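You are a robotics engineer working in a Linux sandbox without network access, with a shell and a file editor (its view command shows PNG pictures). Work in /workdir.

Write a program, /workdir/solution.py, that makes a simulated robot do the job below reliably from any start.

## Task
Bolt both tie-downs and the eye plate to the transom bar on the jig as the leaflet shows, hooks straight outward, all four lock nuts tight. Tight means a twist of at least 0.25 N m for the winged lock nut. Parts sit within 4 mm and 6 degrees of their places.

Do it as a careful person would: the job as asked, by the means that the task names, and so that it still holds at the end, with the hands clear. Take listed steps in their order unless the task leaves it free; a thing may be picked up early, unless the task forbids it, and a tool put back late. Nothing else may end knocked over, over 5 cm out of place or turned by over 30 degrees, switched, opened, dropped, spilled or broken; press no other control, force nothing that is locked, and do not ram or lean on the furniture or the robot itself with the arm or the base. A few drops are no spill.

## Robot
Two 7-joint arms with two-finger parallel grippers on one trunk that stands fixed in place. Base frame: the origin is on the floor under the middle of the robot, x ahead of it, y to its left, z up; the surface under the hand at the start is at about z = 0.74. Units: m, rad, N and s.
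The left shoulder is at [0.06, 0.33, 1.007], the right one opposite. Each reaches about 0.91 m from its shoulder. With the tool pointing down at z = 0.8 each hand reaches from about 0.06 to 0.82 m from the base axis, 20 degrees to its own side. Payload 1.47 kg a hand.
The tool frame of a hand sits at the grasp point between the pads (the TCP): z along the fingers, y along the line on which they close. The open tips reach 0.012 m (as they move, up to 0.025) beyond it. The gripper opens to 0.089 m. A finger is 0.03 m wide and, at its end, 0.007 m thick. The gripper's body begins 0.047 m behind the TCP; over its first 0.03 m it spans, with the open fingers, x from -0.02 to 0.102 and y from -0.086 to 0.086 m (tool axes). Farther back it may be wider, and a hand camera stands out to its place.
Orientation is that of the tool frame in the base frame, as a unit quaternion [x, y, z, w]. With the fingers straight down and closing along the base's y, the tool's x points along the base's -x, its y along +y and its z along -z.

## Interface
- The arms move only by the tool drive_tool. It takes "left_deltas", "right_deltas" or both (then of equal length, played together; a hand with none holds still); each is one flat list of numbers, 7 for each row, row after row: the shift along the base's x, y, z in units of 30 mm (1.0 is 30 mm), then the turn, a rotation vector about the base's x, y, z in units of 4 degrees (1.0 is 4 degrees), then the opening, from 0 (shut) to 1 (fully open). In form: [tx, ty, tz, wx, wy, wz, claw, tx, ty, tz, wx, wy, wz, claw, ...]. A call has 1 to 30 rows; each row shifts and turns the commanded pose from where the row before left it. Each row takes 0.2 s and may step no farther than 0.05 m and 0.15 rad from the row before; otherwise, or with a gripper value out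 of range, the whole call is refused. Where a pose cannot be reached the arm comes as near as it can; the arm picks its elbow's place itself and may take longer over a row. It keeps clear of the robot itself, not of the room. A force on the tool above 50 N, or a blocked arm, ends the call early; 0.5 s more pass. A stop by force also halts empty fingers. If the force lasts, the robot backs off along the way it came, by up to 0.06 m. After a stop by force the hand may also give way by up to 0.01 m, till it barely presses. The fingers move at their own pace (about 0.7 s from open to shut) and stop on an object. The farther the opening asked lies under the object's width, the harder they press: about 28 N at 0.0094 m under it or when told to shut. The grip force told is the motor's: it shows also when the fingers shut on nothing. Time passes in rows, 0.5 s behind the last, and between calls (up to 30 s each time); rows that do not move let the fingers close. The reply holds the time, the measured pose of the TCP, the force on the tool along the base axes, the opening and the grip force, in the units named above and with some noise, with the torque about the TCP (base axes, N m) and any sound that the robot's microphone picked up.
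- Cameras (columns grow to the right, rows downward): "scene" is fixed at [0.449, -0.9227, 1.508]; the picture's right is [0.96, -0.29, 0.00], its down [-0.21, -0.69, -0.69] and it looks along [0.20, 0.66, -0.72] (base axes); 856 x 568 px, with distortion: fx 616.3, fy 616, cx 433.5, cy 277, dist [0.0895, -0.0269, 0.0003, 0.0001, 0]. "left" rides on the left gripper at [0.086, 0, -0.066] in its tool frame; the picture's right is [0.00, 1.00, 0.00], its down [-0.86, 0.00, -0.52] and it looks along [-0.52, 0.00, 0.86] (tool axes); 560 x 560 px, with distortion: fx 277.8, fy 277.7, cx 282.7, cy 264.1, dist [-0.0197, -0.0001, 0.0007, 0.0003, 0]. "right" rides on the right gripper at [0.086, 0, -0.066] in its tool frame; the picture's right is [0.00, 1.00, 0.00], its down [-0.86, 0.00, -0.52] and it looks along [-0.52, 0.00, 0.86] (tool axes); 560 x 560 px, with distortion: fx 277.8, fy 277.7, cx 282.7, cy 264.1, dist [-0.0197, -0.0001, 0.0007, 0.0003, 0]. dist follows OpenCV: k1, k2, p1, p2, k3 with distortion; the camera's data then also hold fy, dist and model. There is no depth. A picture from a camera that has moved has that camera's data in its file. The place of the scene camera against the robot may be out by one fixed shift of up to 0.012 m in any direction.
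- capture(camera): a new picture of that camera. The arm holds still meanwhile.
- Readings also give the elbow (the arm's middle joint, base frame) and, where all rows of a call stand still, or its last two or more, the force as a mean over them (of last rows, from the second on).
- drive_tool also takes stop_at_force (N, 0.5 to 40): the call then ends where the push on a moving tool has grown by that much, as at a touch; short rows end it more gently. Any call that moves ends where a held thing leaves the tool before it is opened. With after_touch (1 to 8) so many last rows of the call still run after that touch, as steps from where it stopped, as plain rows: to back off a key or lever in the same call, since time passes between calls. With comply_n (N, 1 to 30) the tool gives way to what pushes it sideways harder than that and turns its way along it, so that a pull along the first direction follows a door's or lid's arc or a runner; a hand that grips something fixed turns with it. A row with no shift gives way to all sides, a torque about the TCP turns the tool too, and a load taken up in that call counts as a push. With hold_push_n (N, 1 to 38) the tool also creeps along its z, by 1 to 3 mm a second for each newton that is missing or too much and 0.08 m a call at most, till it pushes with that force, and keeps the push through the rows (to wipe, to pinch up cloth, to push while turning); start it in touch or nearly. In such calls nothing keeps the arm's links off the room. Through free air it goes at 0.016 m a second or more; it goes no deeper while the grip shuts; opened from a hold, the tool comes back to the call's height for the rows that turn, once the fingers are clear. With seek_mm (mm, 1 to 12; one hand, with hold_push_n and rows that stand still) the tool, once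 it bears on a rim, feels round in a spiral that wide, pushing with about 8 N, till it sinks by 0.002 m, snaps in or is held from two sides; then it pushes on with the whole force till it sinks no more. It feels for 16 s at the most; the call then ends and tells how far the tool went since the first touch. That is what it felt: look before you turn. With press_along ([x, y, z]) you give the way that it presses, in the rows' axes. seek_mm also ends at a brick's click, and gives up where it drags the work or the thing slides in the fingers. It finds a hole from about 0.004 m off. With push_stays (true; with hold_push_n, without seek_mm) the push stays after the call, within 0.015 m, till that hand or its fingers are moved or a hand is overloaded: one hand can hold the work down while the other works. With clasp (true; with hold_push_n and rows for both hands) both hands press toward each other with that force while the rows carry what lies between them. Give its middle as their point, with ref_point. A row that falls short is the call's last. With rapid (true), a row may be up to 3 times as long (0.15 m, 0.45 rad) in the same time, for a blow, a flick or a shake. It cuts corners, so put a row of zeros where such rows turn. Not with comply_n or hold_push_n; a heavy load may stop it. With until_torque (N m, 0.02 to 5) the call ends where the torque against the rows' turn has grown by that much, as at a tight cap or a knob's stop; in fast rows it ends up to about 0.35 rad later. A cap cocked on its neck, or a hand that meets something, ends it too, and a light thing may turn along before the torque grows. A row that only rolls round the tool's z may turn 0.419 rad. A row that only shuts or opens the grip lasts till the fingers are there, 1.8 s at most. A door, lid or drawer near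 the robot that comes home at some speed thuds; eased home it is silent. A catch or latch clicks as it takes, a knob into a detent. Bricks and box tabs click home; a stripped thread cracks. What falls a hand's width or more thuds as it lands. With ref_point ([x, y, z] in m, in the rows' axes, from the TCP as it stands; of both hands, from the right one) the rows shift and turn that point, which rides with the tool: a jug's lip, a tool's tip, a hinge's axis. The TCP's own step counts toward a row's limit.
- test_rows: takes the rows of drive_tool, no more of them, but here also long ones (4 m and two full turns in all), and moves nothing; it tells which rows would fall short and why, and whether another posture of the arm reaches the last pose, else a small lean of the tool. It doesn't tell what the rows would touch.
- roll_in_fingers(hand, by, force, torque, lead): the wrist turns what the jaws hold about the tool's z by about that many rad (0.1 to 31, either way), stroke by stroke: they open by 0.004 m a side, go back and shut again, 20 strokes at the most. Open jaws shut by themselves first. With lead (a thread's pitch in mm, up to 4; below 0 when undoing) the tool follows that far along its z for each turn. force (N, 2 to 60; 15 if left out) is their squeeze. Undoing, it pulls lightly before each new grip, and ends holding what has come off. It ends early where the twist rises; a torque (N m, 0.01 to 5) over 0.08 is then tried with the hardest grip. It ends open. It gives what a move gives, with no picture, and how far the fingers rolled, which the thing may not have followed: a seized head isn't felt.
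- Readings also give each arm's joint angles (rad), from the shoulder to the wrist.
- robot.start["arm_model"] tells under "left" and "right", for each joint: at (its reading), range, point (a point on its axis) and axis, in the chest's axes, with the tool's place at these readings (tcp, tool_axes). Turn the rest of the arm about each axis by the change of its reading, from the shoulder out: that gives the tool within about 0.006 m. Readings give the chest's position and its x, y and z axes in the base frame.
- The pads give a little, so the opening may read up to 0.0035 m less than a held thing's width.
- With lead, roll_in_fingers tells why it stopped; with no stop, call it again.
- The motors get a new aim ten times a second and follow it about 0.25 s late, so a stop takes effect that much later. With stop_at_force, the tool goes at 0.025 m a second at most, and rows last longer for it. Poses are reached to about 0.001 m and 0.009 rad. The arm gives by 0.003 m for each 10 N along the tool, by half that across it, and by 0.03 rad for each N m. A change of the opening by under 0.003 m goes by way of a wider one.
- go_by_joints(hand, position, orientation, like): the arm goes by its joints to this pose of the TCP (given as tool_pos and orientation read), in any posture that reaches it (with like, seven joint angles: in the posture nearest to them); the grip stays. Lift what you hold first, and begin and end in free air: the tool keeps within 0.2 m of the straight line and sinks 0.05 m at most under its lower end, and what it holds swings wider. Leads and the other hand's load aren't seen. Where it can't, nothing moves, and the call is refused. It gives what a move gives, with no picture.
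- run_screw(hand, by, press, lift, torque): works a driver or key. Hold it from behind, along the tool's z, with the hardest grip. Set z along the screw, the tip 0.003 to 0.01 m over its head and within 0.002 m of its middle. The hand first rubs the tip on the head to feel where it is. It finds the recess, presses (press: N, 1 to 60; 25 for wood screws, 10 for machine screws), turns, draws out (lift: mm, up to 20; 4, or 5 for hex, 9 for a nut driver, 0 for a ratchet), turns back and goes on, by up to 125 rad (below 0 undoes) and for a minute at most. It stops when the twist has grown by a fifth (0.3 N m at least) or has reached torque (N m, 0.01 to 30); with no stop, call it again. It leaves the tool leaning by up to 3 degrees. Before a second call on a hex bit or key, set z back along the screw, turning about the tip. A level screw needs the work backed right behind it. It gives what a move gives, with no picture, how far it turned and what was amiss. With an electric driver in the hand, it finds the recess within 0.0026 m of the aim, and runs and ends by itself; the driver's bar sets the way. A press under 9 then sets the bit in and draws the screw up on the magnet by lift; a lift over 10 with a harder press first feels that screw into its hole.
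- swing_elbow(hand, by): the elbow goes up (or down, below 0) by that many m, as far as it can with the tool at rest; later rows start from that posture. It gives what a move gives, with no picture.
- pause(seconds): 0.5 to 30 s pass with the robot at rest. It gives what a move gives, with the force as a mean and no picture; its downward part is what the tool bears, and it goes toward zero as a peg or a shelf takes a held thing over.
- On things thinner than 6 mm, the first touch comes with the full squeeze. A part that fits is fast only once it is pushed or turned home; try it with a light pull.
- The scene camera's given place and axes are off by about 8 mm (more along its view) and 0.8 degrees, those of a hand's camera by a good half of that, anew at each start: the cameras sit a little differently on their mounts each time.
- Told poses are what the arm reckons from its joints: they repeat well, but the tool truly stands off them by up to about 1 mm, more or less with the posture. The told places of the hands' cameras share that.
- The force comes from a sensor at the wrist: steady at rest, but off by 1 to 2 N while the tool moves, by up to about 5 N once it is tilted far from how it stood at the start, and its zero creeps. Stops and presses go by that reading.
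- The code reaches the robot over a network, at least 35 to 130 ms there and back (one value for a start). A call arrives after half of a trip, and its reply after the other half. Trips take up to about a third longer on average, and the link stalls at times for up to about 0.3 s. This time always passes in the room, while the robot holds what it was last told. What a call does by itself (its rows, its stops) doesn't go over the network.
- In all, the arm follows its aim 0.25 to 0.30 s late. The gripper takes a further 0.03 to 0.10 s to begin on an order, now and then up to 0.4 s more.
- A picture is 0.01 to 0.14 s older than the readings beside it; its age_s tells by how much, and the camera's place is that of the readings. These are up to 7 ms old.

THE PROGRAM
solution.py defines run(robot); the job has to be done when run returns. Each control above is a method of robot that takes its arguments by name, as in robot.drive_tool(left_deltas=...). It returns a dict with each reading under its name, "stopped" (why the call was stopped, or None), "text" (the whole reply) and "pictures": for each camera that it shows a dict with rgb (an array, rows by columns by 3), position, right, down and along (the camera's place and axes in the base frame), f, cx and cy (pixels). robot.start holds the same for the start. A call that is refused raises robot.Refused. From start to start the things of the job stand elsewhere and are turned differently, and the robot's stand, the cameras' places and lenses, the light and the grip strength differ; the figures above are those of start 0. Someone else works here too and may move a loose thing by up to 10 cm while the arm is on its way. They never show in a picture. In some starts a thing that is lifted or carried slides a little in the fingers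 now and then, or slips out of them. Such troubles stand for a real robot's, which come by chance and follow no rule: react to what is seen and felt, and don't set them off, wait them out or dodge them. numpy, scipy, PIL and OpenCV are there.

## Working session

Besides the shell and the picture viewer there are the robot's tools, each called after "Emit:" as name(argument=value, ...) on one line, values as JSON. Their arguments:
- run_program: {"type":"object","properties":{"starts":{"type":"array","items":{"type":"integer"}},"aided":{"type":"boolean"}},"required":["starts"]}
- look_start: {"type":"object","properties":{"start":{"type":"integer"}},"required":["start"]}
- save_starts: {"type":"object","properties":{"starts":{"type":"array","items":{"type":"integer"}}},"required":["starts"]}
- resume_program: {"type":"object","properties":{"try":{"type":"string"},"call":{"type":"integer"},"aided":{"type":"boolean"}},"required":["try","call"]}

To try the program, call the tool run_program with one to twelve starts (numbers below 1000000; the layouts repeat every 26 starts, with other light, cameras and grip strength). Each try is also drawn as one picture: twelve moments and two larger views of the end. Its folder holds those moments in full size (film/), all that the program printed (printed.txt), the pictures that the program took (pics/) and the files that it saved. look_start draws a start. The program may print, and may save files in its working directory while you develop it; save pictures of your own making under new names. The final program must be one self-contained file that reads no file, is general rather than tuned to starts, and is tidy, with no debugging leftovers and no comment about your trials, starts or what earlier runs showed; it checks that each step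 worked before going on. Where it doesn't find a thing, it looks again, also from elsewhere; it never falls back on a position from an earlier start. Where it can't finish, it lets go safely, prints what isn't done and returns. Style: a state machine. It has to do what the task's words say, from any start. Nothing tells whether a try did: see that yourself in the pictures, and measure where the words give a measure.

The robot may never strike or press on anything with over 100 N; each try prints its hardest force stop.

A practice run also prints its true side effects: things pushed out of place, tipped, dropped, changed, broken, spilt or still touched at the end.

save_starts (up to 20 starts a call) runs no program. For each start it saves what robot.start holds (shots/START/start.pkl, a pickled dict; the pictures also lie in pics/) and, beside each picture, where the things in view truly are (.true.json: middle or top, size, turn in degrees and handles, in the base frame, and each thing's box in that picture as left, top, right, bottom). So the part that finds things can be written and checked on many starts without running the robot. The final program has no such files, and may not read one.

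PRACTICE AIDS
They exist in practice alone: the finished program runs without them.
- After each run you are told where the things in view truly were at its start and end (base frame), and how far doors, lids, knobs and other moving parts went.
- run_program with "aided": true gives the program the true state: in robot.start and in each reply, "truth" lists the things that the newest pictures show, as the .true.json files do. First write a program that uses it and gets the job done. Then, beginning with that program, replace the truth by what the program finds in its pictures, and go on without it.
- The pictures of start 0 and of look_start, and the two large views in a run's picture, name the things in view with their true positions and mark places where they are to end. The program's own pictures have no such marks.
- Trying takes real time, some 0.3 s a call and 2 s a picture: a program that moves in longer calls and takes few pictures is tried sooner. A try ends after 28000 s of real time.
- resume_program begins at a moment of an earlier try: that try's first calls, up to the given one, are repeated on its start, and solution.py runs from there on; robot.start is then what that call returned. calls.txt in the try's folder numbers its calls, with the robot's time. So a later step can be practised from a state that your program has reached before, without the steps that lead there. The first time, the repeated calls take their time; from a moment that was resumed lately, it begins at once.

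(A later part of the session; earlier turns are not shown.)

```bash
cd /workdir; sed -n 1,300p src/j_job.py
```

```text
# ---------------------------------------------------------------- the job


class State(Enum):
    SURVEY = auto()
    SEARCH = auto()
    CHOOSE = auto()
    REVIEW = auto()
    APPROACH = auto()
    LOCATE = auto()
    DRAG = auto()
    PICK = auto()
    SET_DOWN = auto()
    ALIGN = auto()
    INSERT = auto()
    CHECK_BOLT = auto()
    STRAIGHTEN = auto()
    CHECK = auto()
    THREAD = auto()
    RUN_DOWN = auto()
    TIGHTEN = auto()
    RECOVER = auto()
    FINISH = auto()
    DONE = auto()


OVERVIEW_YS = {"left": (0.42, 0.17), "right": (-0.55, -0.31, -0.07)}
VANTAGES = ((0.61, 0.41), (0.76, 0.29), (0.66, 0.34), (0.56, 0.29))  # the camera's x, and its height over the bench
LOOKS = (((-70, 10), (0, 31), (70, 10), (145, 5)), ((110, 0), (0, 0), (-110, 0), (-150, 5)))  # swings and tilts
SEARCH_OFFSETS = [0.19 * unit(angle * DEG) for angle in (90, 270, 150, 210, 30, 330)] + [(0, y, 0) for y in (0.4, -0.4)]
NUDGES = [np.zeros(3)] * 2 + [2.2 * MM * unit(angle * DEG) for angle in (0, 180, 60, 240, 300, 120)]
FAINT, FAIR, SURE = 0.3, 0.45, 0.6  # shares of a thing's edges that a picture confirms
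SNUG, TIGHT = 0.15, 0.42  # N m
FEWEST_TURNS, MOST_TURNS = 4.7, 9.0
PATIENCE = 16  # setbacks after which no new carry is begun


class Job:
    """The state machine: each state is a method that returns the next state."""

    def __init__(self, link):
        self.link = link
        self.arms = [Arm(link, "left"), Arm(link, "right")]
        self.bench = Bench()
        self.planner = Planner(self.arms, self.bench)
        self.state = State.SURVEY
        self.plan = Plan()
        self.held = None
        self.fork = None
        self.just_found = None
        self.tried = False
        self.reviewed = True
        self.unchecked = []
        self.clear_at = 0.0
        self.misses = 0
        self.searches = 0
        self.setbacks = 0
        self.faults = []

    def run(self):
        while self.state is not State.DONE:
            checkpoint(self, self.state.name)  #D
            try:
                self.state = getattr(self, self.state.name.lower())()
            except (Trouble, ArithmeticError, LookupError, ValueError, cv2.error) as trouble:
                dbg(traceback.format_exc()[-700:], show=True) if not isinstance(trouble, Trouble) else None  #D
                self.state = self.setback(trouble, State.RECOVER)
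        undone = [f"{count} x {kind.name} not mounted" for kind in LEAFLET_ORDER
                  if (count := len(self.bench.free_seats(kind)))] + self.faults
        print("not done: " + ", ".join(undone) if undone else "done: all parts are mounted and all four nuts are tight")

    def setback(self, reason, remedy):
        """Tells what went wrong. Returns the state that deals with it, unless too much has gone wrong."""
        print(f"{self.state.name.lower()}: {reason}")
        dbg("SETBACK", self.state.name, reason)  #D
        self.setbacks += 1
        if self.state is State.FINISH:
            return State.DONE
        return remedy if self.setbacks <= PATIENCE + 4 else State.FINISH

    @property
    def arm(self):
        return self.plan.arm

    @property
    def thing(self):
        return self.plan.thing

    @property
    def kind(self):
        return self.plan.thing.kind

    def nearest_arm(self, point):
        return min(self.arms, key=lambda arm: apart(arm.shoulder, point) - 0.1 * (arm is self.arm))

    def reach(self, arm, goal):
        """Takes the arm and what it holds to the goal. Returns whether it got there."""
        if self.held and arm is self.arm:
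            obstacles = Obstacles(self.bench.besides(self.thing) + self.bench.leaflet)
            return travel(arm, goal, obstacles, self.held.carry(self.kind.hull))
        return travel(arm, goal, Obstacles(self.bench.things))

    def park(self, arm):
        """Takes an arm home, and there back into its plain posture."""
        self.reach(arm, arm.home)
        arm.go_by_joints(arm.home)

    def go(self, arm, goal):
        """Like reach, with the other arm out of the way, and by way of home where the posture hinders."""
        for other in self.arms:
            if other is not arm and apart(other.aim.place, other.home.place) > 0.01:
                self.park(other)
        if arm.askew and not self.held or not self.reach(arm, goal):
            dbg("askew", arm.reading("joint angles"), pz(arm.pose), pz(goal))  #D
            self.park(arm)
            if not self.reach(arm, goal):
                raise Trouble(f"the {arm.side} arm did not get to where it was sent")
        if self.held:
            self.check_hold()

    def check_hold(self):
        self.thing.pose = self.arm.pose @ self.held
        if not self.arm.holds:
            raise Trouble(f"the {self.kind.name} is not in the fingers")

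    # ------------------------------------------------------------ finding

    def look(self, arm, pose):
        self.go(arm, pose)
        return arm.picture()

    def overview(self, arm, x, height):
        """Pictures of the arm's side of the bench."""
        views = [self.look(arm, camera_over(np.array([x, y, TABLE]), 0.0, height)) for y in OVERVIEW_YS[arm.side]]
        self.park(arm)
        return views

    def survey(self):
        """Finds how the cameras sit on their mounts, and where the things are."""
        views = []
        for arm in self.arms:
            arm.go_by_joints(arm.home)
        for arm in self.arms:
            high = self.overview(arm, *VANTAGES[0])
            middle = np.array([0.66, (0.27 + 0.08 * (self.setbacks % 3)) * arm.sign, TABLE])
            low = [self.look(arm, camera_over(middle, heading * DEG, 0.25, tilt * DEG))
                   for heading, tilt in ((0, 35), (80, 0), (0, 0), (-80, 0))]
            arm.mount, agreeing = solve_mount(high + low, middle)
            dbg("mount", arm.mount[:3] / MM, arm.mount[3:] / DEG, agreeing)  #D
            if agreeing < 200:
                return self.setback(f"the {arm.side} camera sees too little of the bench's grain", State.SURVEY)
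            views += high
        self.bench.take_stock(views)
        return State.SEARCH

    def search(self):
        """Looks over the bench for what is missing, each time from other places."""
        for _ in VANTAGES:
            if not self.bench.missing():
                break
            dbg("missing", [kind.name for kind in self.bench.missing()], show=True)  #D
            self.searches += 1
            vantage = VANTAGES[self.searches % len(VANTAGES)]
            self.bench.take_stock([view for arm in self.arms for view in self.overview(arm, *vantage)])
        if missing := self.bench.missing():
            return self.setback("not found: " + ", ".join(kind.name for kind in missing), State.FINISH)
        if not (self.bench.find_leaflet(self.link.robot.start["pictures"]["scene"])
                or self.bench.find_leaflet(self.link.call("capture", camera="scene")["pictures"]["scene"])):
            self.bench.fence_off()
        dbg("leaflet", [pz(thing.pose) for thing in self.bench.leaflet])  #D
        return State.CHOOSE

    def review(self):
        self.bench.review([view for arm in self.arms for view in self.overview(arm, *VANTAGES[0])])
        self.reviewed = True
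        return State.CHOOSE

    def choose(self):
        """Plans the next carry. The bar waits for a look at each bolt, and a need for room for one at the bench."""
        kind = next((kind for kind in LEAFLET_ORDER if self.bench.waiting(kind)), None)
        if kind is None or self.setbacks > PATIENCE or any(thing.shifts > PATIENCE / 2 for thing in self.bench.things):
            return State.FINISH
        self.misses, self.tried = 0, False
        if kind is BAR and self.unchecked:
            bolt = self.unchecked.pop()
            self.plan = Plan(0.0, bolt, self.nearest_arm(bolt.pose.place), None, bolt.pose, bolt.seat)
            return State.CHECK_BOLT
        self.plan = self.planner.next_step(kind)
        if not self.reviewed and (kind is BAR or self.plan.seat is None):
            return State.REVIEW
        if self.plan.thing is None:
            hope = any(thing.shunned for thing in self.bench.things)
            for thing in self.bench.things:
                thing.shunned = ()
            return self.setback(f"no way is left to mount the {kind.name}", State.CHOOSE if hope else State.FINISH)
        self.reviewed = self.reviewed and self.plan.seat is None
        self.unchecked = [bolt for bolt in self.bench.of(BOLT) if bolt.seat is not None]
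        dbg("-----", self.kind.name, self.plan.seat, self.arm.side, pz(self.plan.grasp.tool), self.plan.cost, pz(self.plan.goal))  #D
        return State.APPROACH

    def hover_pose(self):
        """The tool's pose above the grasp, with the finger tips clear of the thing."""
        tool = backed(self.thing.pose @ self.plan.grasp.tool, self.plan.grasp.inward)
        return tool + max(0.035, self.thing.hull[:, 2].max() + 0.014 - self.arm.hull(tool)[:, 2].min()) * UP

    def lookout(self, hover):
        """Where the camera has a good look at the thing: at the hover pose itself if it can."""
        grasp, heading = self.plan.grasp, lean_and_heading(hover.axes)[1]
        if grasp.inward or grasp.tool.axes[2, 0] < -0.1:
            return gaze(self.arm, self.thing.middle, heading, 0.17, 15 * DEG)
        behind = (hover.place - self.thing.middle) @ unit(heading)
        return backed(hover, behind) if behind > 0.03 else hover

    def approach(self):
        """Goes over the thing and makes sure that it is still there."""
        arm, thing, shape = self.arm, self.thing, self.kind.shape
        arm.grip(self.plan.grasp.width + self.plan.grasp.room)
        hover, lookout = self.hover_pose(), None
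        if not thing.fallen:
            view = self.look(arm, lookout := self.lookout(hover))
            angle = 0.0 if thing.rack else min(shape.period / 2, max(4 * DEG, 5 * MM / shape.span))
            pose, support = self.bench.pinpoint(view, shape.edges, thing.pose, on_level(6 * MM, angle),
                                                [thing.rack] if thing.rack else [])
            dbg("hover", pz(thing.pose), pz(pose), support, err(self.kind, pose))  #D
            if support < FAIR and thing is not self.just_found:
                return self.setback(f"the {self.kind.name} is not where it was seen", State.LOCATE)
            thing.pose = pose if support > FAIR else thing.pose
        if lookout is not hover:
            self.go(arm, self.hover_pose())
        self.just_found, self.tried = None, True
        return State.DRAG if self.plan.grasp.drags else State.PICK

    def look_around(self, offset=(0, 0, 0), looks=LOOKS[0]):
        """Looks from four sides at the bench near the thing's last place. Returns whether it lies there."""
        middle = at_height(self.thing.middle + offset, TABLE)
        arm = self.nearest_arm(middle)
        views = [self.look(arm, gaze(arm, middle, arm.outward(middle) + swing * DEG, 0.25, tilt * DEG))
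                 for swing, tilt in looks]
        return self.bench.find_again(self.thing, views, middle, 0.14, self.kind.postures)

    def locate(self):
        """Finds the thing anew, ever farther from its last place. If it has not moved, it will be taken another way."""
        thing, before = self.thing, self.thing.pose
        offsets = [offset for offset in SEARCH_OFFSETS
                   if (np.abs(before.place + offset - BENCH_MIDDLE)[:2] < BENCH_REACH).all()]
        if not (any(self.look_around(looks=looks) for looks in LOOKS) or any(map(self.look_around, offsets))):
            return self.setback(f"the {self.kind.name} is not to be found", State.FINISH)
        dbg("located", self.kind.name, pz(before), pz(thing.pose), self.kind.postures.index(thing.posture), err(self.kind, thing.pose), show=True)  #D
        if apart(thing.pose.place, before.place) > 4 * MM or np.abs(thing.pose.axes - before.axes).max() > 0.1:
            thing.shunned = ()
        elif self.tried and self.plan.grasp in thing.posture.grasps:
            thing.shunned, thing.doubts = (*thing.shunned, self.plan.grasp), (*thing.doubts, before.place)
        self.bench.notice_seat(thing)
        self.just_found = thing
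        return State.CHOOSE

    # ------------------------------------------------------------ taking and leaving

    def drag(self):
        """Hooks the finger tips into two of the bar's holes and slides it along the bench."""
        arm, thing, grasp = self.arm, self.thing, self.plan.grasp
        rim = thing.pose @ grasp.tool + HOOKED * MM * UP
        if lower(arm, rim + 3 * MM * UP, 5, 4 * MM):
            raise Trouble("the fingers met something above the bar")
        arm.move(arm.aim - 0.011 * UP, step=MM, stop_at_force=5)
        dbg("hooked", (arm.pose.place - rim.place) / MM, arm.reading("ft_force"))  #D
        if arm.pose.place[2] > rim.place[2] - 2.5 * MM:
            raise Trouble("the finger tips did not find the bar's holes")
        pressed = arm.pose.place - (thing.pose @ grasp.tool).place - 4.5 * MM * UP
        arm.move(*(pose @ grasp.tool + pressed for pose in slide_path(thing.pose, self.plan.goal, 4)),
                 step=0.004, stop_at_force=28)
        thing.lay(arm.pose @ grasp.tool.inverse)
        dbg("dragged", pz(thing.pose), pz(self.plan.goal), arm.reading("ft_force"))  #D
        arm.move(arm.aim + 0.03 * UP, step=0.01)
        return State.CHOOSE

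    def pick(self):
        arm, thing, grasp = self.arm, self.thing, self.plan.grasp
        tool = thing.pose @ grasp.tool
        if grasp.inward:
            low = tool + 3 * MM * UP
            if arm.move(backed(low, grasp.inward), low, step=5 * MM, stop_at_force=5):
                raise Trouble(f"the fingers met something on their way to the {self.kind.name}")
        if not lower(arm, tool, 5, 4 * MM) and grasp.sink:
            arm.move(arm.aim - grasp.sink * UP, step=0.5 * MM, stop_at_force=3)
        dbg("down", (arm.pose.place - tool.place) / MM)  #D
        if arm.pose.place[2] > tool.place[2] + (4.5 if self.kind.large else 2.5) * MM:
            raise Trouble(f"the fingers met something on their way down to the {self.kind.name}")
        if grasp.sink:
            arm.grip(grasp.width + 0.5 * MM)
        arm.grip(grasp.width - grasp.squeeze)
        dbg("grip", arm.width / MM, grasp.width / MM, arm.reading("ft_force"), arm.reading("grip_force"))  #D
        if not (arm.holds and grasp.lifted.width - 3.5 * MM < arm.width < grasp.width + 3 * MM):
            raise Trouble(f"the fingers did not close on the {self.kind.name}")
        self.held = grasp.held(thing.pose.inverse @ arm.pose)
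        self.clear_at = self.kind.entry + 2 * MM
        if thing.loose:
            self.draw_out()
        arm.move(arm.aim + 0.025 * UP, step=0.005)
        dbg("lifted", arm.width / MM, err(self.kind, arm.pose @ self.held, arm))  #D
```

```bash
cd /workdir; sed -n 300,600p src/j_job.py
```

```text
        dbg("lifted", arm.width / MM, err(self.kind, arm.pose @ self.held, arm))  #D
        self.check_hold()
        return State.SET_DOWN if self.plan.seat is None else State.ALIGN

    def draw_out(self):
        """Takes the part in hand out from under anything that hangs over it."""
        arm = self.arm
        shift = way_out(arm, self.held.carry(self.kind.hull), Obstacles(self.bench.mounted[1:]),
                        Obstacles(self.bench.besides(self.thing)))
        dbg("way out", shift / MM)  #D
        if shift.any() and arm.move(arm.aim + 3 * MM * UP, arm.aim + 3 * MM * UP + shift, step=0.005, stop_at_force=12):
            raise Trouble(f"the {self.kind.name} is caught under a mounted part")

    def release(self):
        """Lets go and rises until the fingers are clear of the part and of the bolts."""
        arm = self.arm
        self.thing.pose, self.thing.rack, self.held = arm.pose @ self.held, None, None
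        arm.grip(arm.width + 7 * MM)
        top = max(self.thing.hull[:, 2].max(), TABLE + BOLT_TOP * MM if self.plan.seat is not None else 0)
        arm.move(arm.aim + max(0.025, top + 0.014 - arm.hull(arm.aim)[:, 2].min()) * UP, step=0.012)

    def set_down(self):
        arm, rest = self.arm, self.plan.goal @ self.held.inverse
        self.go(arm, rest + 0.022 * UP)
        arm.move(rest - 9 * MM * UP, step=2 * MM, stop_at_force=3 + self.kind.weight)
        dbg("set down", pz(arm.pose @ self.held), arm.reading("ft_force"))  #D
        self.release()
        after = State.LOCATE if self.thing.fallen else State.CHOOSE
        self.thing.lay(self.thing.pose)
        return after

    # ------------------------------------------------------------ mounting

    def beside(self, tool):
        """The poses next to this one from which the camera looks past the fingers at the seat."""
        sideways = at_height(tool.axes[:, 1], 0)
        sideways *= np.sign(sideways @ (self.arm.shoulder - tool.place))
        if self.kind in (BAR, TIE):
            return [tool + sideways * share * (0.06 if self.kind is BAR else 0.042) for share in (1, 1.3, -1)]
        return [backed(tool, 0.035) + sideways * distance for distance in (0, 0.045, -0.045)]

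    def sight_in_hand(self, view, play):
        """Corrects where the part sits in the fingers, if the view tells; it may have sunk more than risen."""
        pose, sunk = view.tool @ self.held, 0.55 * play[2] * UP
        pads = Pose(view.tool.place, lean_and_heading(view.tool.axes)[1])
        seen, support = sight(view, view.showing(self.kind.shape.edges, pose), pose - sunk, play, pads - sunk)
        dbg("in hand", (seen.place - pose.place) @ pads.axes / MM, lean_of(seen.axes) / DEG, support)  #D
        if support > (SURE if self.kind.large else FAINT):
            self.held = view.tool.inverse @ seen

    def align(self):
        """Sights the seat and the part in one picture from beside the seat, so that the arm's own errors drop out."""
        plan, kind, jig = self.plan, self.kind, self.bench.jig
        marks, best, base = seat_marks(kind, plan.seat), FAIR, jig.pose
        enough, distrust = (0.5, 0.0) if kind in (BOLT, BAR, EYE) else (0.75, 0.08 / MM)
        for tool in self.beside(plan.goal @ self.held.inverse + (kind.entry + 0.02) * UP):
            view = self.look(self.arm, tool)
            seen, support = self.bench.pinpoint(view, marks, jig.pose, on_level(4.5 * MM), self.bench.mounted)
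            dbg("seat", (seen.place - jig.pose.place) / MM, support)  #D
            if (trust := support - distrust * apart(seen.place, jig.pose.place)) > best:
                best, base = trust, seen
            if best > enough:
                break
        plan.goal.place = base.carry(kind.seats[plan.seat].place)
        if kind.play:
            self.sight_in_hand(view, kind.play)
        return State.INSERT

    def insert(self):
        """Lowers the part on its seat by feel, and tries a little to the side where it does not go on."""
        arm, plan, kind = self.arm, self.plan, self.kind
        seated = plan.goal @ self.held.inverse
        seated += yawed(lean_and_heading(seated.axes)[1]) @ NUDGES[self.misses]
        drop = max(plan.grasp.lifted.drop, kind.slides)
        arm.move(seated + (self.clear_at + (6 * MM if self.misses > 1 else SLIDE + 4 * MM)) * UP, step=0.012)
        touched = lower(arm, seated + self.clear_at * UP, 3, 2 * MM, self.held.place)
        dbg("above", touched, ((arm.pose @ self.held).place - plan.goal.place) / MM, err(kind, arm.pose @ self.held, arm))  #D
        height = arm.pose.place[2] - seated.place[2] if touched else np.inf
        passed, jammed = kind.entry - 4 * MM, drop + 16 * MM
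        while height == np.inf or drop + 2.5 * MM < height < min(passed, jammed):
            before, way = height, arm.pose.place[2] - seated.place[2] - drop + 2 * MM
            step = 1.5 * MM if height < np.inf else MM + way / 60
            arm.move(arm.aim - way * UP, step=step, stop_at_force=3 + kind.weight / 2)
            height = arm.pose.place[2] - seated.place[2]
            dbg("touch", ((arm.pose @ self.held).place - plan.goal.place) / MM, drop / MM, arm.reading("ft_force"))  #D
            if height > before - MM or kind is NUT:
                break
        self.check_hold()
        if kind is NUT:
            return State.THREAD
        if kind is BOLT:
            self.wriggle(seated, height)
        elif height > passed:
            return self.missed(height)
        if kind.large:
            self.sight_in_hand(arm.picture(), (2 * MM, MM, 2 * MM, 0, 12 * DEG, 0))
            if height > jammed or lean_of((arm.pose @ self.held).axes) > 3 * DEG:
                raise Trouble(f"the {kind.name} is caught on a bolt")
        self.release()
        return self.first_check()

    def wriggle(self, seated, height):
        """Pushes on a bolt that has stopped short; if its head may sit on the socket's rim, at several angles."""
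        arm, heights = self.arm, {0: height}

        def push(angle):
            arm.move(Pose((arm.aim @ self.held).place, yawed(angle * DEG) @ self.plan.goal.axes) @ self.held.inverse)
            arm.move(arm.aim - 7 * MM * UP, step=MM, stop_at_force=6)
            heights[angle] = arm.pose.place[2] - seated.place[2]
            dbg("WRIGGLE", angle, height / MM, heights[angle] / MM, arm.reading("ft_force"))  #D

        def sunk():
            return min(heights.values()) < max(2.5 * MM, height - 3 * MM)

        for angle in (0, 9, -9):
            if height > BOLT.entry and not sunk():
                push(angle)
        if not sunk():
            push(min(heights, key=heights.get))

    def missed(self, height):
        self.misses, self.clear_at = self.misses + 1, max(self.clear_at, height + 2 * MM)
        dbg("MISS", self.kind.name, height / MM, show=True)  #D
        self.arm.move(self.arm.aim + 8 * MM * UP, step=4 * MM)
        if self.misses == len(NUDGES):
            self.setbacks += len(NUDGES)
            raise Trouble(f"the {self.kind.name} does not go on")
        return State.ALIGN if self.misses == 1 else State.INSERT

    def first_check(self):
        """What a part that was let go at its seat asks for first: a bolt leans easily until the bar holds it."""
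        self.thing.pose, self.misses = self.plan.goal, 0
        return State.CHECK_BOLT if self.kind in (BOLT, WIDE) else State.CHECK

    def glances(self, point, from_here=False):
        """Pictures of the point, one after another from different sides."""
        arm = self.arm
        tools = [gaze(arm, point, arm.outward(point) + swing * DEG, 0.175, tilt * DEG)
                 for swing, tilt in ((0, 10), (50, 20), (-50, 0))]
        return (self.look(arm, tool) for tool in ([arm.aim] + tools if from_here else tools))

    def confirm(self):
        """How well the camera confirms that the part stands on its seat."""
        kind, best = self.kind, 0.0
        pose, edges = self.bench.seat_pose(kind, self.plan.seat), kind.shape.top
        for view in self.glances(pose.carry(edges[:, :3].mean(0)), kind.large):
            seen, support = self.bench.pinpoint(view, edges, pose, on_level(4 * MM, 3 * DEG * kind.large))
            dbg("check", kind.name, (seen.place - pose.place) / MM, wrap(seen.yaw - pose.yaw) / DEG, support, err(kind, pose))  #D
            if apart(seen.place, pose.place) < 3.5 * MM and (best := max(best, support)) > SURE:
                break
        return best

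    @property
    def socket(self):
        """Where the bolt belongs that is being worked at."""
        return self.bench.seat_pose(BOLT, self.plan.seat)

    def check_bolt(self):
        """Looks whether the bolt stands upright in its socket."""
        upright = any(shows_bolt(view, self.socket) for view in self.glances(self.socket.carry(BOLT.shape.top[0, :3])))
        if not upright and self.misses < 2:
            self.misses += 1
            return self.setback("the bolt does not stand upright", State.STRAIGHTEN)
        if self.kind is not BOLT:
            return State.CHECK
        self.thing.seat = self.plan.seat if upright else None
        return State.CHOOSE if upright else self.setback("the bolt is not in its socket", State.LOCATE)

    def straighten(self):
        """Rights a leaning bolt by shutting the fingers round its shank, from two sides in turn."""
        arm, socket = self.arm, self.socket
        for swing in (45, -45):
            tool = socket @ pinch_at((0, 0, 50), 9.5, arm.outward(socket.place) / DEG + swing, 20, 10).tool
            arm.grip(64 * MM)
            self.go(arm, tool + 0.04 * UP)
            if not lower(arm, tool, 3, 4 * MM):
                for opening in (40, 26, 17, 11.5, 30):
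                    arm.grip(opening * MM)
            arm.move(arm.aim + 0.04 * UP, step=0.01)
        return State.CHECK_BOLT

    def check(self):
        """Looks whether the part sits on its seat. In doubt, it makes sure that the part does not lie beside it."""
        support = self.confirm()
        if support <= SURE:  #D
            dbg("UNCONFIRMED", self.kind.name, support, show=True)  #D
        if support < FAINT or support <= SURE and self.look_around() and not self.bench.notice_seat(self.thing):
            return self.setback(f"the {self.kind.name} is not on its seat", State.LOCATE)
        self.thing.seat = self.plan.seat
        return State.CHOOSE

    def thread(self):
        """Turns the nut on under a light push, and tries with a light pull whether the thread has caught."""
        arm = self.arm
        for _ in range(2):
            nut = arm.aim @ self.held - 1.5 * MM * UP
            arm.follow([Pose(nut.place, yawed(-angle) @ nut.axes) @ self.held.inverse
                        for angle in np.linspace(0, NUT.twist / 2, 8)])
            dbg("twist", ((arm.pose @ self.held).place - self.plan.goal.place) / MM, arm.reading("ft_force"), arm.twist)  #D
            arm.move(arm.aim - 5 * MM * UP, step=0.7 * MM, stop_at_force=2.5)
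        nut = arm.pose @ self.held
        arm.move(arm.aim + 4.5 * MM * UP, step=0.6 * MM, stop_at_force=3)
        rise = (arm.pose @ self.held).place[2] - nut.place[2]
        dbg("pull", (nut.place - self.plan.goal.place) / MM, rise / MM, arm.reading("ft_force"))  #D
        if rise > 1.5 * MM:
            return self.missed(nut.place[2] - self.plan.goal.place[2])
        self.release()
        self.fork = Fork(arm, Pose(at_height((nut.place + self.plan.goal.place) / 2, nut.place[2]), nut.yaw))
        self.misses = 0
        return State.RUN_DOWN

    def run_down(self):
        """One stroke of the fingers on the wings."""
        fork = self.fork
        if not fork.engage():
            self.misses += 1
            dbg("FORK MISS", show=True)  #D
            if self.misses > 6:
                raise Trouble("the fingers do not come down on the wings")
            fork.wings += 35 * DEG
            return State.RUN_DOWN
        stopped = fork.turn_to(fork.LAST, 0.41 if fork.turns < FEWEST_TURNS else 0.15, until_torque=SNUG)
        dbg("stroke", fork.turns, bool(stopped), fork.twist, fork.zero, self.arm.width / MM, self.arm.reading("ft_force"), fork.lean / DEG)  #D
        if stopped or fork.heading > fork.LAST + 0.2 or fork.twist > SNUG:
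            return State.TIGHTEN
        if fork.turns < MOST_TURNS:
            return State.RUN_DOWN
        self.fork = None
        self.arm.follow(fork.way_out())
        return self.setback("the nut does not get tight", State.LOCATE)

    def tighten(self):
        """Turns on in small steps until the torque, read at rest, is well over what is asked."""
        arm, fork = self.arm, self.fork
        for _ in range(60):
            if fork.heading < -150 * DEG:
                return State.RUN_DOWN
            if stopped := fork.turn_to(fork.heading - (0.1 if fork.twist < TIGHT else 0.02), 0.06, rest=2):
                raise Trouble(f"the fingers were stopped on the nut: {stopped}")
            dbg("tighten", fork.turns, fork.heading / DEG, fork.twist, arm.width / MM, arm.reading("ft_force"))  #D
            if fork.twist >= TIGHT:
                break
        else:
            raise Trouble("the nut's torque does not build up")
        dbg("TIGHT", fork.turns, fork.twist, show=True)  #D
        arm.follow(fork.way_out())
        self.thing.pose = Pose(self.plan.goal.place, fork.outward + fork.wings)
        self.thing.seat, self.fork = self.plan.seat, None
        if fork.turns < FEWEST_TURNS:
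            self.faults.append("a wing nut binds before it is down")
        return State.CHOOSE

    # ------------------------------------------------------------ setbacks and the end

    def recover(self):
        """Gets the hand clear. What it still holds is put down for a new grip; what it has lost is looked for."""
        arm, thing, plan = self.arm, self.thing, self.plan
        if thing is None or thing.seat is not None:
            return State.SEARCH if self.bench.things else State.SURVEY
        if self.held:
            thing.pose = arm.pose @ self.held
        if not (self.held and arm.holds):
            self.held = None
            arm.grip(arm.width + 7 * MM)
        arm.move(arm.aim + 0.04 * UP, step=0.01)
        dbg("recover", bool(self.held), pz(thing.pose), err(self.kind, thing.pose, arm), show=True)  #D
        if self.fork:
            self.fork.engaged, self.misses = False, 0
            return State.RUN_DOWN
        if not self.held:
            at_seat = plan.seat is not None and apart(thing.pose.place, plan.goal.place) < 8 * MM
            return self.first_check() if at_seat and self.kind is not NUT else State.LOCATE
        if thing.fallen:
            return State.SET_DOWN
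        plan = self.planner.by_stages(thing, self.bench.besides(thing), self.bench.overhang(thing), plan)
        if plan.thing is None:
            return State.FINISH
        self.plan = plan
        return State.SET_DOWN

    def finish(self):
        """Lowers what is still held until it rests, lets go of it and takes both hands away."""
        if self.held:
            self.arm.move(self.arm.aim - (self.arm.aim.place[2] - TABLE) * UP, step=3 * MM, stop_at_force=4)
            self.release()
        for arm in self.arms:
            self.park(arm)
        return State.DONE


def run(robot):
    Job(Link(robot)).run()
```

```bash
cd /workdir; cat src/h_plan.py src/i_moves.py
```

```text
# ---------------------------------------------------------------- planning one carry

SECOND_GO = 15.0


@dataclass
class Plan:
    """Which arm takes the thing how, and where it is to stand afterwards: on a seat, or else on the bench."""
    cost: float = np.inf
    thing: Thing = None
    arm: Arm = None
    grasp: Grasp = None
    goal: Pose = None
    seat: int = None


def cheapest(options, extra, patience=600):
    """The least of cost + extra(item) over (cost, item) pairs, with its item; extra is asked sparingly."""
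    best = (np.inf, None)
    for cost, item in sorted(options, key=lambda option: option[0])[:patience]:
        if cost >= best[0] - 0.1:
            break
        best = min(best, (cost + extra(item), item), key=lambda option: option[0])
    return best


def slide_path(start, end, count):
    """Poses on the way between two that stand on the bench."""
    angle = wrap(end.yaw - start.yaw)
    return [Pose(start.place + share * (end.place - start.place), start.yaw + share * angle)
            for share in np.arange(1, count + 1) / count]


def twisted(kind, goal):
    """The poses that a part takes on its seat while it is held."""
    return [goal @ Pose((0, 0, 0), -angle) for angle in {0.0, kind.twist}]


def rests_in(thing, grasp):
    """How a fallen part in this grasp can be put down by tilting the hand: upright, or else nearer to its side.

    Yields a cost and the part's pose over the bench, with the hand heading along x.
    """
    hull, before = thing.kind.hull, lean_of(thing.pose.axes)
    for tilt in np.arange(-35, 71, 5) * DEG:
        axes = attitude(0, tilt) @ grasp.tool.axes.T
        lean, rest = lean_of(axes), Pose(-at_height(axes @ hull.mean(0), (hull @ axes[2]).min()), axes)
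        fall = max(0.0, 1.5 * MM - (rest @ grasp.tool).carry(hand_hull(round(grasp.width, 3)))[:, 2].min())
        if fall < 7 * MM and lean < thing.kind.steady:
            yield fall / (2 * MM) + 4 * (lean / thing.kind.steady) ** 2, rest + fall * UP
        elif fall < 7 * MM and 78 * DEG < lean < before + 8 * DEG:
            yield fall / (2 * MM) + SECOND_GO + abs(lean - 90 * DEG) / (6 * DEG), rest + fall * UP


class Planner:
    """Finds the next carry."""

    def __init__(self, arms, bench):
        self.arms, self.bench = arms, bench

    def seatings(self, thing, arm, grasp):
        """The ways to bring a part in this grasp onto its seat, as (cost, goal)."""
        kind, seat = thing.kind, self.bench.seat_pose(thing.kind, self.bench.seat_for(thing))
        facing = arm.outward(seat.place) + kind.twist / 2 - lean_and_heading(grasp.tool.axes)[1] - seat.yaw
        angles = sorted(2 * np.pi * np.arange(kind.turns) / kind.turns, key=lambda angle: abs(wrap(angle - facing)))
        return [(grasp.effort + grasp.mounting + max(strain(arm, pose @ grasp.lifted.tool, kind.entry + 6 * MM)
                                                     for pose in twisted(kind, goal)), goal)
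                for goal in (seat @ Pose((0, 0, 0), angle) for angle in angles[:5])]

    def straight(self, thing, others):
        """The easiest way to carry the thing straight to its seat."""
        obstacles, options = Obstacles(others), []
        for arm, grasp in product(self.arms, thing.grasps):
            if grasp.mounting < np.inf and (cost := strain(arm, thing.pose @ grasp.tool, 0.025)) < np.inf:
                options += [(cost + more, (arm, grasp, goal)) for more, goal in self.seatings(thing, arm, grasp)]
        taking = cache(lambda arm, grasp: obstacles.taking(arm, grasp, thing.pose))
        cost, option = cheapest(options, lambda option: taking(*option[:2]) + max(
            obstacles.leaving(*option[:2], pose) for pose in twisted(thing.kind, option[2])))
        return Plan(cost, thing, *option, self.bench.seat_for(thing)) if option else Plan()

    def by_stages(self, thing, others, reserved=(), holding=None):
        """The easiest way to bring the thing to a spot, off what is reserved, from which it can be mounted.

        holding is the plan by which it has been taken up already.
        """
        now, behind = Obstacles(others), Obstacles(self.bench.leaflet)
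        later = Obstacles(with_shadows(others + list(reserved)) + self.bench.leaflet)
        if holding:
            firsts = [(0.0, holding.arm, holding.grasp)]
        else:
            firsts = [(cost + now.taking(arm, grasp, thing.pose), arm, grasp)
                      for arm, grasp in product(self.arms, thing.grasps)
                      if (cost := grasp.effort + strain(arm, thing.pose @ grasp.tool, 0.025)) < np.inf]
        seconds = [(cheapest(self.seatings(thing, arm, grasp), partial(now.leaving, arm, grasp))[0], arm, grasp)
                   for arm, grasp in product(self.arms, thing.kind.grasps)
                   if grasp.mounting < np.inf and not grasp.drop]
        firsts, seconds = ([leg for leg in sorted(legs, key=lambda leg: leg[0])[:60] if leg[0] < np.inf]
                           for legs in (firsts, seconds))
        if not (firsts and seconds):
            return Plan()
        hull = thing.kind.hull
        middle, foot = at_height(hull.mean(0), 0), hull[hull[:, 2] == 0]
        foot = foot[::1 + len(foot) // 80]
        options = []
        for yaw in np.r_[thing.pose.yaw, self.bench.jig.pose.yaw + np.r_[-180:180:15, -5, 5, -175, 175] * DEG]:
            rests, angle = Pose(self.bench.spots - yawed(yaw) @ middle, yaw), abs(wrap(yaw - thing.pose.yaw))
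            ways = np.hypot(*(rests.place - thing.pose.place).T[:2])
            dragging = 40 * angle + 25 * ways if angle < 20 * DEG else np.inf
            downs = np.array([cost + strain(arm, rests @ grasp.lifted.tool, 0.025) + (dragging if grasp.drags else 0)
                              for cost, arm, grasp in firsts])
            ups = np.array([cost + strain(arm, rests @ grasp.tool, 0.025) for cost, arm, grasp in seconds])
            costs = downs.min(0) + ups.min(0) + 0.3 * angle + 4 * ways
            able = np.flatnonzero(costs < np.inf)
            points = rests.place[able, None] + foot @ rests.axes.T
            rooms = later.gaps(points.reshape(-1, 3), 0.03).reshape(len(able), len(foot)).min(1)
            costs[able] += self.bench.jutting(points).max(1) @ (15, 50)
            options += [(costs[k] + 100 * (0.03 - room), (Pose(rests.place[k], rests.axes), downs[:, k], ups[:, k]))
                        for k, room in zip(able, rooms) if room > 8 * MM]

        def putting(rest, leg):
            _, arm, grasp = leg
            if grasp.drags and any(now.clearance(pose.carry(foot)) < 5 * MM
                                   or now.clearance(arm.hull(pose @ grasp.tool, grasp.width)) < 5 * MM
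                                   for pose in [thing.pose] + slide_path(thing.pose, rest, 6)):
                return np.inf
            return now.leaving(arm, grasp, rest)

        def first_leg(rest, downs):
            return cheapest(zip(downs - downs.min(), firsts), partial(putting, rest))

        def surcharge(option):
            rest, downs, ups = option
            if later.clearance(rest.carry(hull)) < 6.5 * MM or any(
                    behind.clearance(pose.carry(hull) + 0.15 * UP) < 0.01 for pose in slide_path(thing.pose, rest, 5)):
                return np.inf
            cost = first_leg(rest, downs)[0]
            return cost if cost == np.inf else cost + cheapest(zip(ups - ups.min(), seconds),
                                                               lambda leg: later.taking(*leg[1:], rest))[0]

        cost, option = cheapest(options, surcharge)
        return Plan(cost, thing, *first_leg(*option[:2])[1][1:], option[0]) if option else Plan()

    def righting(self, thing, others):
        """The easiest way to stand a fallen part on an open spot; failing that, to lay it there for a better grip."""
        now = Obstacles(others)
        later = Obstacles(with_shadows(others + self.bench.overhang(thing)) + self.bench.leaflet)
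        spots, raised, options = self.bench.spots, thing.pose + 1.5 * MM * UP, []
        lying = min(thing.kind.postures, key=lambda posture: abs(lean_of(posture.pose.axes) - 92 * DEG))
        uprighting = [grasp for grasp in lying.grasps
                      if any(cost < SECOND_GO for cost, _ in rests_in(Thing(thing.kind, lying.pose), grasp))]
        cramped = 60 * (0.07 - later.gaps(spots, 0.07)) + 3 * np.hypot(*(spots - thing.pose.place).T[:2])
        for arm, grasp in product(self.arms, thing.grasps):
            tool = thing.pose @ grasp.tool
            if (cost := grasp.effort + strain(arm, tool, 0.025) + now.taking(arm, grasp, raised)) == np.inf:
                continue
            for awkward, rest in rests_in(thing, grasp):
                for heading in arm.outward(thing.pose.place) + np.array([0, -45, 45, -90, 90]) * DEG:
                    rests = Pose(spots, heading) @ rest
                    costs = cost + awkward + cramped + strain(arm, rests @ grasp.tool, 0.025)
                    if awkward >= SECOND_GO:
                        again = attitude(heading, (-25 if rest.axes[0, 2] > 0 else 50) * DEG)
                        costs += cramped + strain(arm, Pose(spots - 0.02 * again[:, 2], again), 0.025)
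                    options += [(costs[k], (arm, grasp, Pose(rests.place[k], rests.axes)))
                                for k in np.argsort(costs)[:24:4]]

        def second_go(rest):
            level = Pose(at_height(rest.carry(thing.kind.hull.mean(0)), TABLE),
                         bearing(rest.axes[:, 2]) - bearing(lying.pose.axes[:, 2]))
            pose = level @ lying.pose + 1.5 * MM * UP
            legs = [(grasp.effort + strain(arm, pose @ grasp.tool, 0.025), (arm, grasp))
                    for arm, grasp in product(self.arms, uprighting)]
            return cheapest(legs, lambda leg: now.taking(*leg, pose), 12)[0]

        def surcharge(option):
            arm, grasp, rest = option
            cost = now.crowding(arm, rest @ grasp.tool, grasp.width + 6 * MM)
            if cost < np.inf and lean_of(rest.axes) > thing.kind.steady:
                cost += np.clip(second_go(rest) - 4, 0, 30)
            return cost

        cost, option = cheapest(options, surcharge)
        return Plan(cost, thing, *option) if option else Plan()

    def easiest(self, thing, others):
        """Straight to the seat, unless a change of grip on the way is clearly easier."""
        bolts = [self.bench.seated(bolt) for bolt in self.bench.waiting(BOLT) if thing.kind is BAR]
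        plan = self.straight(thing, others + bolts)
        if plan.cost > 6:
            staged = self.by_stages(thing, others, bolts)
            if staged.cost + 2 + 3 * thing.shifts < plan.cost:
                return staged
        return plan

    def next_step(self, kind):
        """The next carry toward mounting the parts of a kind: a fallen part first, then the easiest.

        The bar's way is made ready before the first bolt goes in, since a loose bolt is easily knocked over.
        """
        bench = self.bench
        if fallen := next((thing for thing in bench.things if thing.fallen), None):
            return self.righting(fallen, bench.besides(fallen))
        if len(bench.mounted) == 1 and (ahead := self.next_carry(*bench.of(BAR))).thing and ahead.seat is None:
            return ahead
        waiting = sorted(bench.waiting(kind), key=lambda thing: self.straight(thing, bench.besides(thing)).cost)
        return next((plan for plan in map(self.next_carry, waiting) if plan.thing), Plan())

    def shut_in(self, other, thing):
        """Whether the other part would be hard to take once the thing and the large parts before its turn are on."""
        earlier = LEAFLET_ORDER[:LEAFLET_ORDER.index(other.kind)]
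        if BAR not in earlier:
            return False
        coming = [part for kind in (BAR, EYE, TIE) for part in self.bench.waiting(kind)
                  if part is thing or kind in earlier]
        assembly = [self.bench.seated(part) for part in coming]
        gap = Obstacles(with_shadows(assembly) if other.loose else assembly).clearance(other.hull, 0.25)
        if not 6 * MM < gap < 0.25:
            return gap < 0.25
        rest = [one for one in self.bench.besides(other) if one not in coming]
        if not other.loose:
            return self.easiest(other, rest + assembly).cost > 20
        inward = -np.sign(self.bench.jig.pose.inverse.carry(other.pose.place)[1]) * self.bench.jig.pose.axes[:, 1]
        cost = self.easiest(other, rest + [replace(part, pose=part.pose - 5 * MM * inward) for part in assembly]).cost
        return cost > 9 and cost > self.easiest(other, rest).cost + 2

    def next_carry(self, thing):
        """The next carry toward mounting the thing: its own, or that of a part which has to make way first."""
        others = self.bench.besides(thing)
        plan = self.easiest(thing, others)
        for other in [other for other in others if other.kind.grasps and other.seat is None and other.shifts < 3]:
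            rest, eased = [one for one in others if one is not other], plan
            if other.loose and plan.cost > 8 and Obstacles([thing]).clearance(other.hull, 0.1) < 0.1:
                eased = self.easiest(thing, rest)
            if eased.cost < plan.cost - 4 or thing.kind in (BAR, TIE) and self.shut_in(other, thing):
                way = slide_path(thing.pose, eased.goal, 4) if eased.goal and eased.seat is None else []
                aside = self.by_stages(other, rest + [thing], [Thing(thing.kind, pose) for pose in way]
                                       + self.bench.overhang(other))
                if aside.thing:
                    return aside
        return plan
# ---------------------------------------------------------------- moves with an eye on the bench

CRUISE = TABLE + 0.08
SLIDE = 12 * MM


def camera_over(point, heading, height, tilt=CAMERA_DOWN):
    """The tool's pose that aims the camera at the point from that far away."""
    axes = attitude(heading, tilt)
    return Pose(point - axes @ (CAMERA_AXIS * height + CAMERA_PLACE), axes)


def gaze(arm, point, heading, height, tilt):
    """Like camera_over, with as much of the tilt as leaves the wrist bent."""
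    while arm.bend(tool := camera_over(point, heading, height, tilt)) < 0.15 and tilt > 0:
        tilt -= 3 * DEG
    return tool


def travel(arm, goal, obstacles, load=np.zeros((0, 3))):
    """Goes over everything in between to the goal, or to as low above it as there is room. Returns whether it arrived.

    load holds a carried part's points in the tool's frame; room is left for it to slide down in the fingers.
    """
    load = np.vstack([load, load - SLIDE * arm.aim.axes[2]])

    def hull(pose):
        return np.vstack([arm.hull(pose), pose.carry(load)])

    while obstacles.clearance(hull(arm.within_reach(goal))) < 4 * MM:
        goal = goal + 5 * MM * UP
    ends = [arm.aim, arm.within_reach(goal)]
    lows = [hull(pose)[:, 2].min() for pose in ends]
    floor = CRUISE if apart(arm.aim.place, goal.place) > 0.06 else min(lows)
    for height in floor + np.arange(0, 0.16, 0.015):
        up, over = (arm.within_reach(pose + max(0.0, height - low) * UP, 2 * MM) for pose, low in zip(ends, lows))
        if all(obstacles.clearance(hull(pose)) > 9 * MM for pose in arm.line(up, over, 0.015)):
            break
    poses = [arm.aim]
    for station in (up, over, ends[1]):
        if np.linalg.norm(station.place - poses[-1].place) > MM or station is over:
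            poses += arm.line(poses[-1], station, 0.02 if station is not over else 0.04) + [station]
    if stopped := arm.follow(poses[1:] + [ends[1]] * 2):
        raise Trouble(f"the {arm.side} arm was stopped on its way: {stopped}")
    miss = arm.aim.inverse @ arm.pose
    if np.linalg.norm(miss.place) > 2.5 * MM or np.linalg.norm(rotvec(miss.axes)) > 0.7 * DEG:
        dbg("resync", miss.place / MM, rotvec(miss.axes) / DEG)  #D
        arm.aim = arm.pose
        arm.move(ends[1], rest=3)
    arrived = np.linalg.norm(arm.pose.place - ends[1].place) < 6 * MM
    if not arrived:
        arm.aim = arm.pose
    return arrived


def way_out(arm, load, overhangs, obstacles):
    """The shortest level shift after which the hand and its load can rise past what hangs over the bench."""
    points = np.vstack([arm.hull(arm.aim), arm.aim.carry(load)])
    points = points[points[:, 2] < obstacles.top + 0.01]
    for distance, angle in product(np.arange(0, 0.111, 0.01), np.arange(0, 360, 30) * DEG):
        shift = distance * unit(angle)
        if overhangs.clearance(upward(points + shift)) > 2 * MM and (not distance or (
                arm.spare(arm.aim + shift) > 0
                and all(obstacles.clearance(points + share * shift) > 0 for share in np.arange(1, 6) / 5))):
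            return shift
    raise Trouble("there is no way out from under the mounted parts")


def lower(arm, goal, force, step, point=None):
    """Comes down to the goal in stages, each of which makes up for what the joints' friction left over before.

    Given a point in the tool's frame, it goes on until that point stands right. Returns whether it touched.
    """
    gap, correction = arm.aim.place[2] - goal.place[2], Pose((0, 0, 0))
    for left in np.array([5, 2.5, 0] + ([] if point is None else [-0.2, -0.4, -0.6])) * MM:
        target = goal + min(left, gap) * UP
        if arm.move(target @ correction, step=step, rest=1, stop_at_force=force):
            return True
        if point is not None:  #D
            dbg("  stage", left / MM, (arm.pose.carry(point) - target.carry(point)) / MM, rotvec(arm.pose.axes @ target.axes.T) / DEG)  #D
        if left <= 0 and (point is None or apart(arm.pose.carry(point), target.carry(point)) < 0.5 * MM):
            break
        if np.linalg.norm((correction @ arm.pose.inverse @ target).place) < 3.5 * MM:
            correction = correction @ arm.pose.inverse @ target
    return False


class Fork:
    """The half-open fingers as a loose wrench on a nut's wings. It leans outward as far as the arm's length asks.

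    The headings of the fingers and of the wings count from the outward direction; the nut goes on as they fall.
    """
    GAP, WIDE_GAP, WING, LEAD = 11 * MM, 18 * MM, 4.3 * MM, 1.5875 * MM
    FIRST, LAST = 150 * DEG, -100 * DEG

    def __init__(self, arm, nut):
        self.arm, self.foot = arm, nut.place
        self.outward = arm.outward(nut.place)
        self.heading, self.wings = arm.spin(arm.aim), nut.yaw - self.outward
        self.turns, self.zero, self.engaged = 0.0, 0.0, False
        for self.lean in np.arange(0, 26, 2) * DEG:
            if arm.spare(self.pose(0.0, False)) > 8 * MM:
                break

    @property
    def twist(self):
        return self.arm.twist - self.zero

    def pose(self, heading, engaged):
        """The tool's pose, with the finger tips between the hub and the wings' tops, or else above the wings."""
        axes = turn(-self.lean * unit(self.outward + np.pi / 2)) @ attitude(self.outward + heading)
        middle = self.foot + (18 * MM - self.turns * self.LEAD) * UP
        tips = -4 * MM + 8 * MM * self.lean if engaged else 8 * MM + 22 * MM * self.lean
        return Pose(middle - axes[:, 2] * (tips + tip_reach(self.GAP)), axes)

    def arc(self, end, step=0.41):
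        headings = np.linspace(self.heading, end, 2 + int(abs(end - self.heading) / step))
        self.heading = end
        return [self.pose(heading, self.engaged) for heading in headings]

    def way_out(self):
        """The poses that take the fingers off the wings and above them."""
        poses = self.arc(self.wings) if self.engaged else [self.arm.aim]
        self.arm.opening, self.engaged = self.WIDE_GAP, False
        return poses[1:] + self.arm.line(poses[-1], self.pose(self.heading, False), 0.02)

    def engage(self):
        """Goes back over the wings and down on them. Returns whether they have come between the fingers."""
        poses = self.way_out()
        self.wings = self.FIRST - (self.FIRST - self.wings) % np.pi
        poses += self.arc(self.wings)
        if stopped := self.arm.follow(poses + poses[-1:]):
            raise Trouble(f"the fingers were stopped above the nut: {stopped}")
        goal = self.pose(self.heading, True)
        self.arm.move(goal, step=4 * MM, stop_at_force=4)
        self.zero, self.engaged = self.arm.twist, self.arm.pose.place[2] < goal.place[2] + 3.5 * MM
        return self.engaged

    def turn_to(self, end, step, rest=0, **options):
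        """Turns the nut along, and notes where its wings then stand. Returns why it stopped early, or None.

        That a wing leaves one of the loose fingers ends the turn too, but means nothing.
        """
        arm, poses, stopped = self.arm, self.arc(end, step), None
        arm.opening = self.GAP
        with suppress(Slip):
            stopped = arm.follow(poses + poses[-1:] * rest, **options)
        self.heading = arm.spin(arm.aim)
        wings = min(self.wings, arm.spin(arm.pose) + (arm.width - self.WING) / 0.03)
        self.turns, self.wings = self.turns + (self.wings - wings) / (2 * np.pi), wings
        return stopped
```

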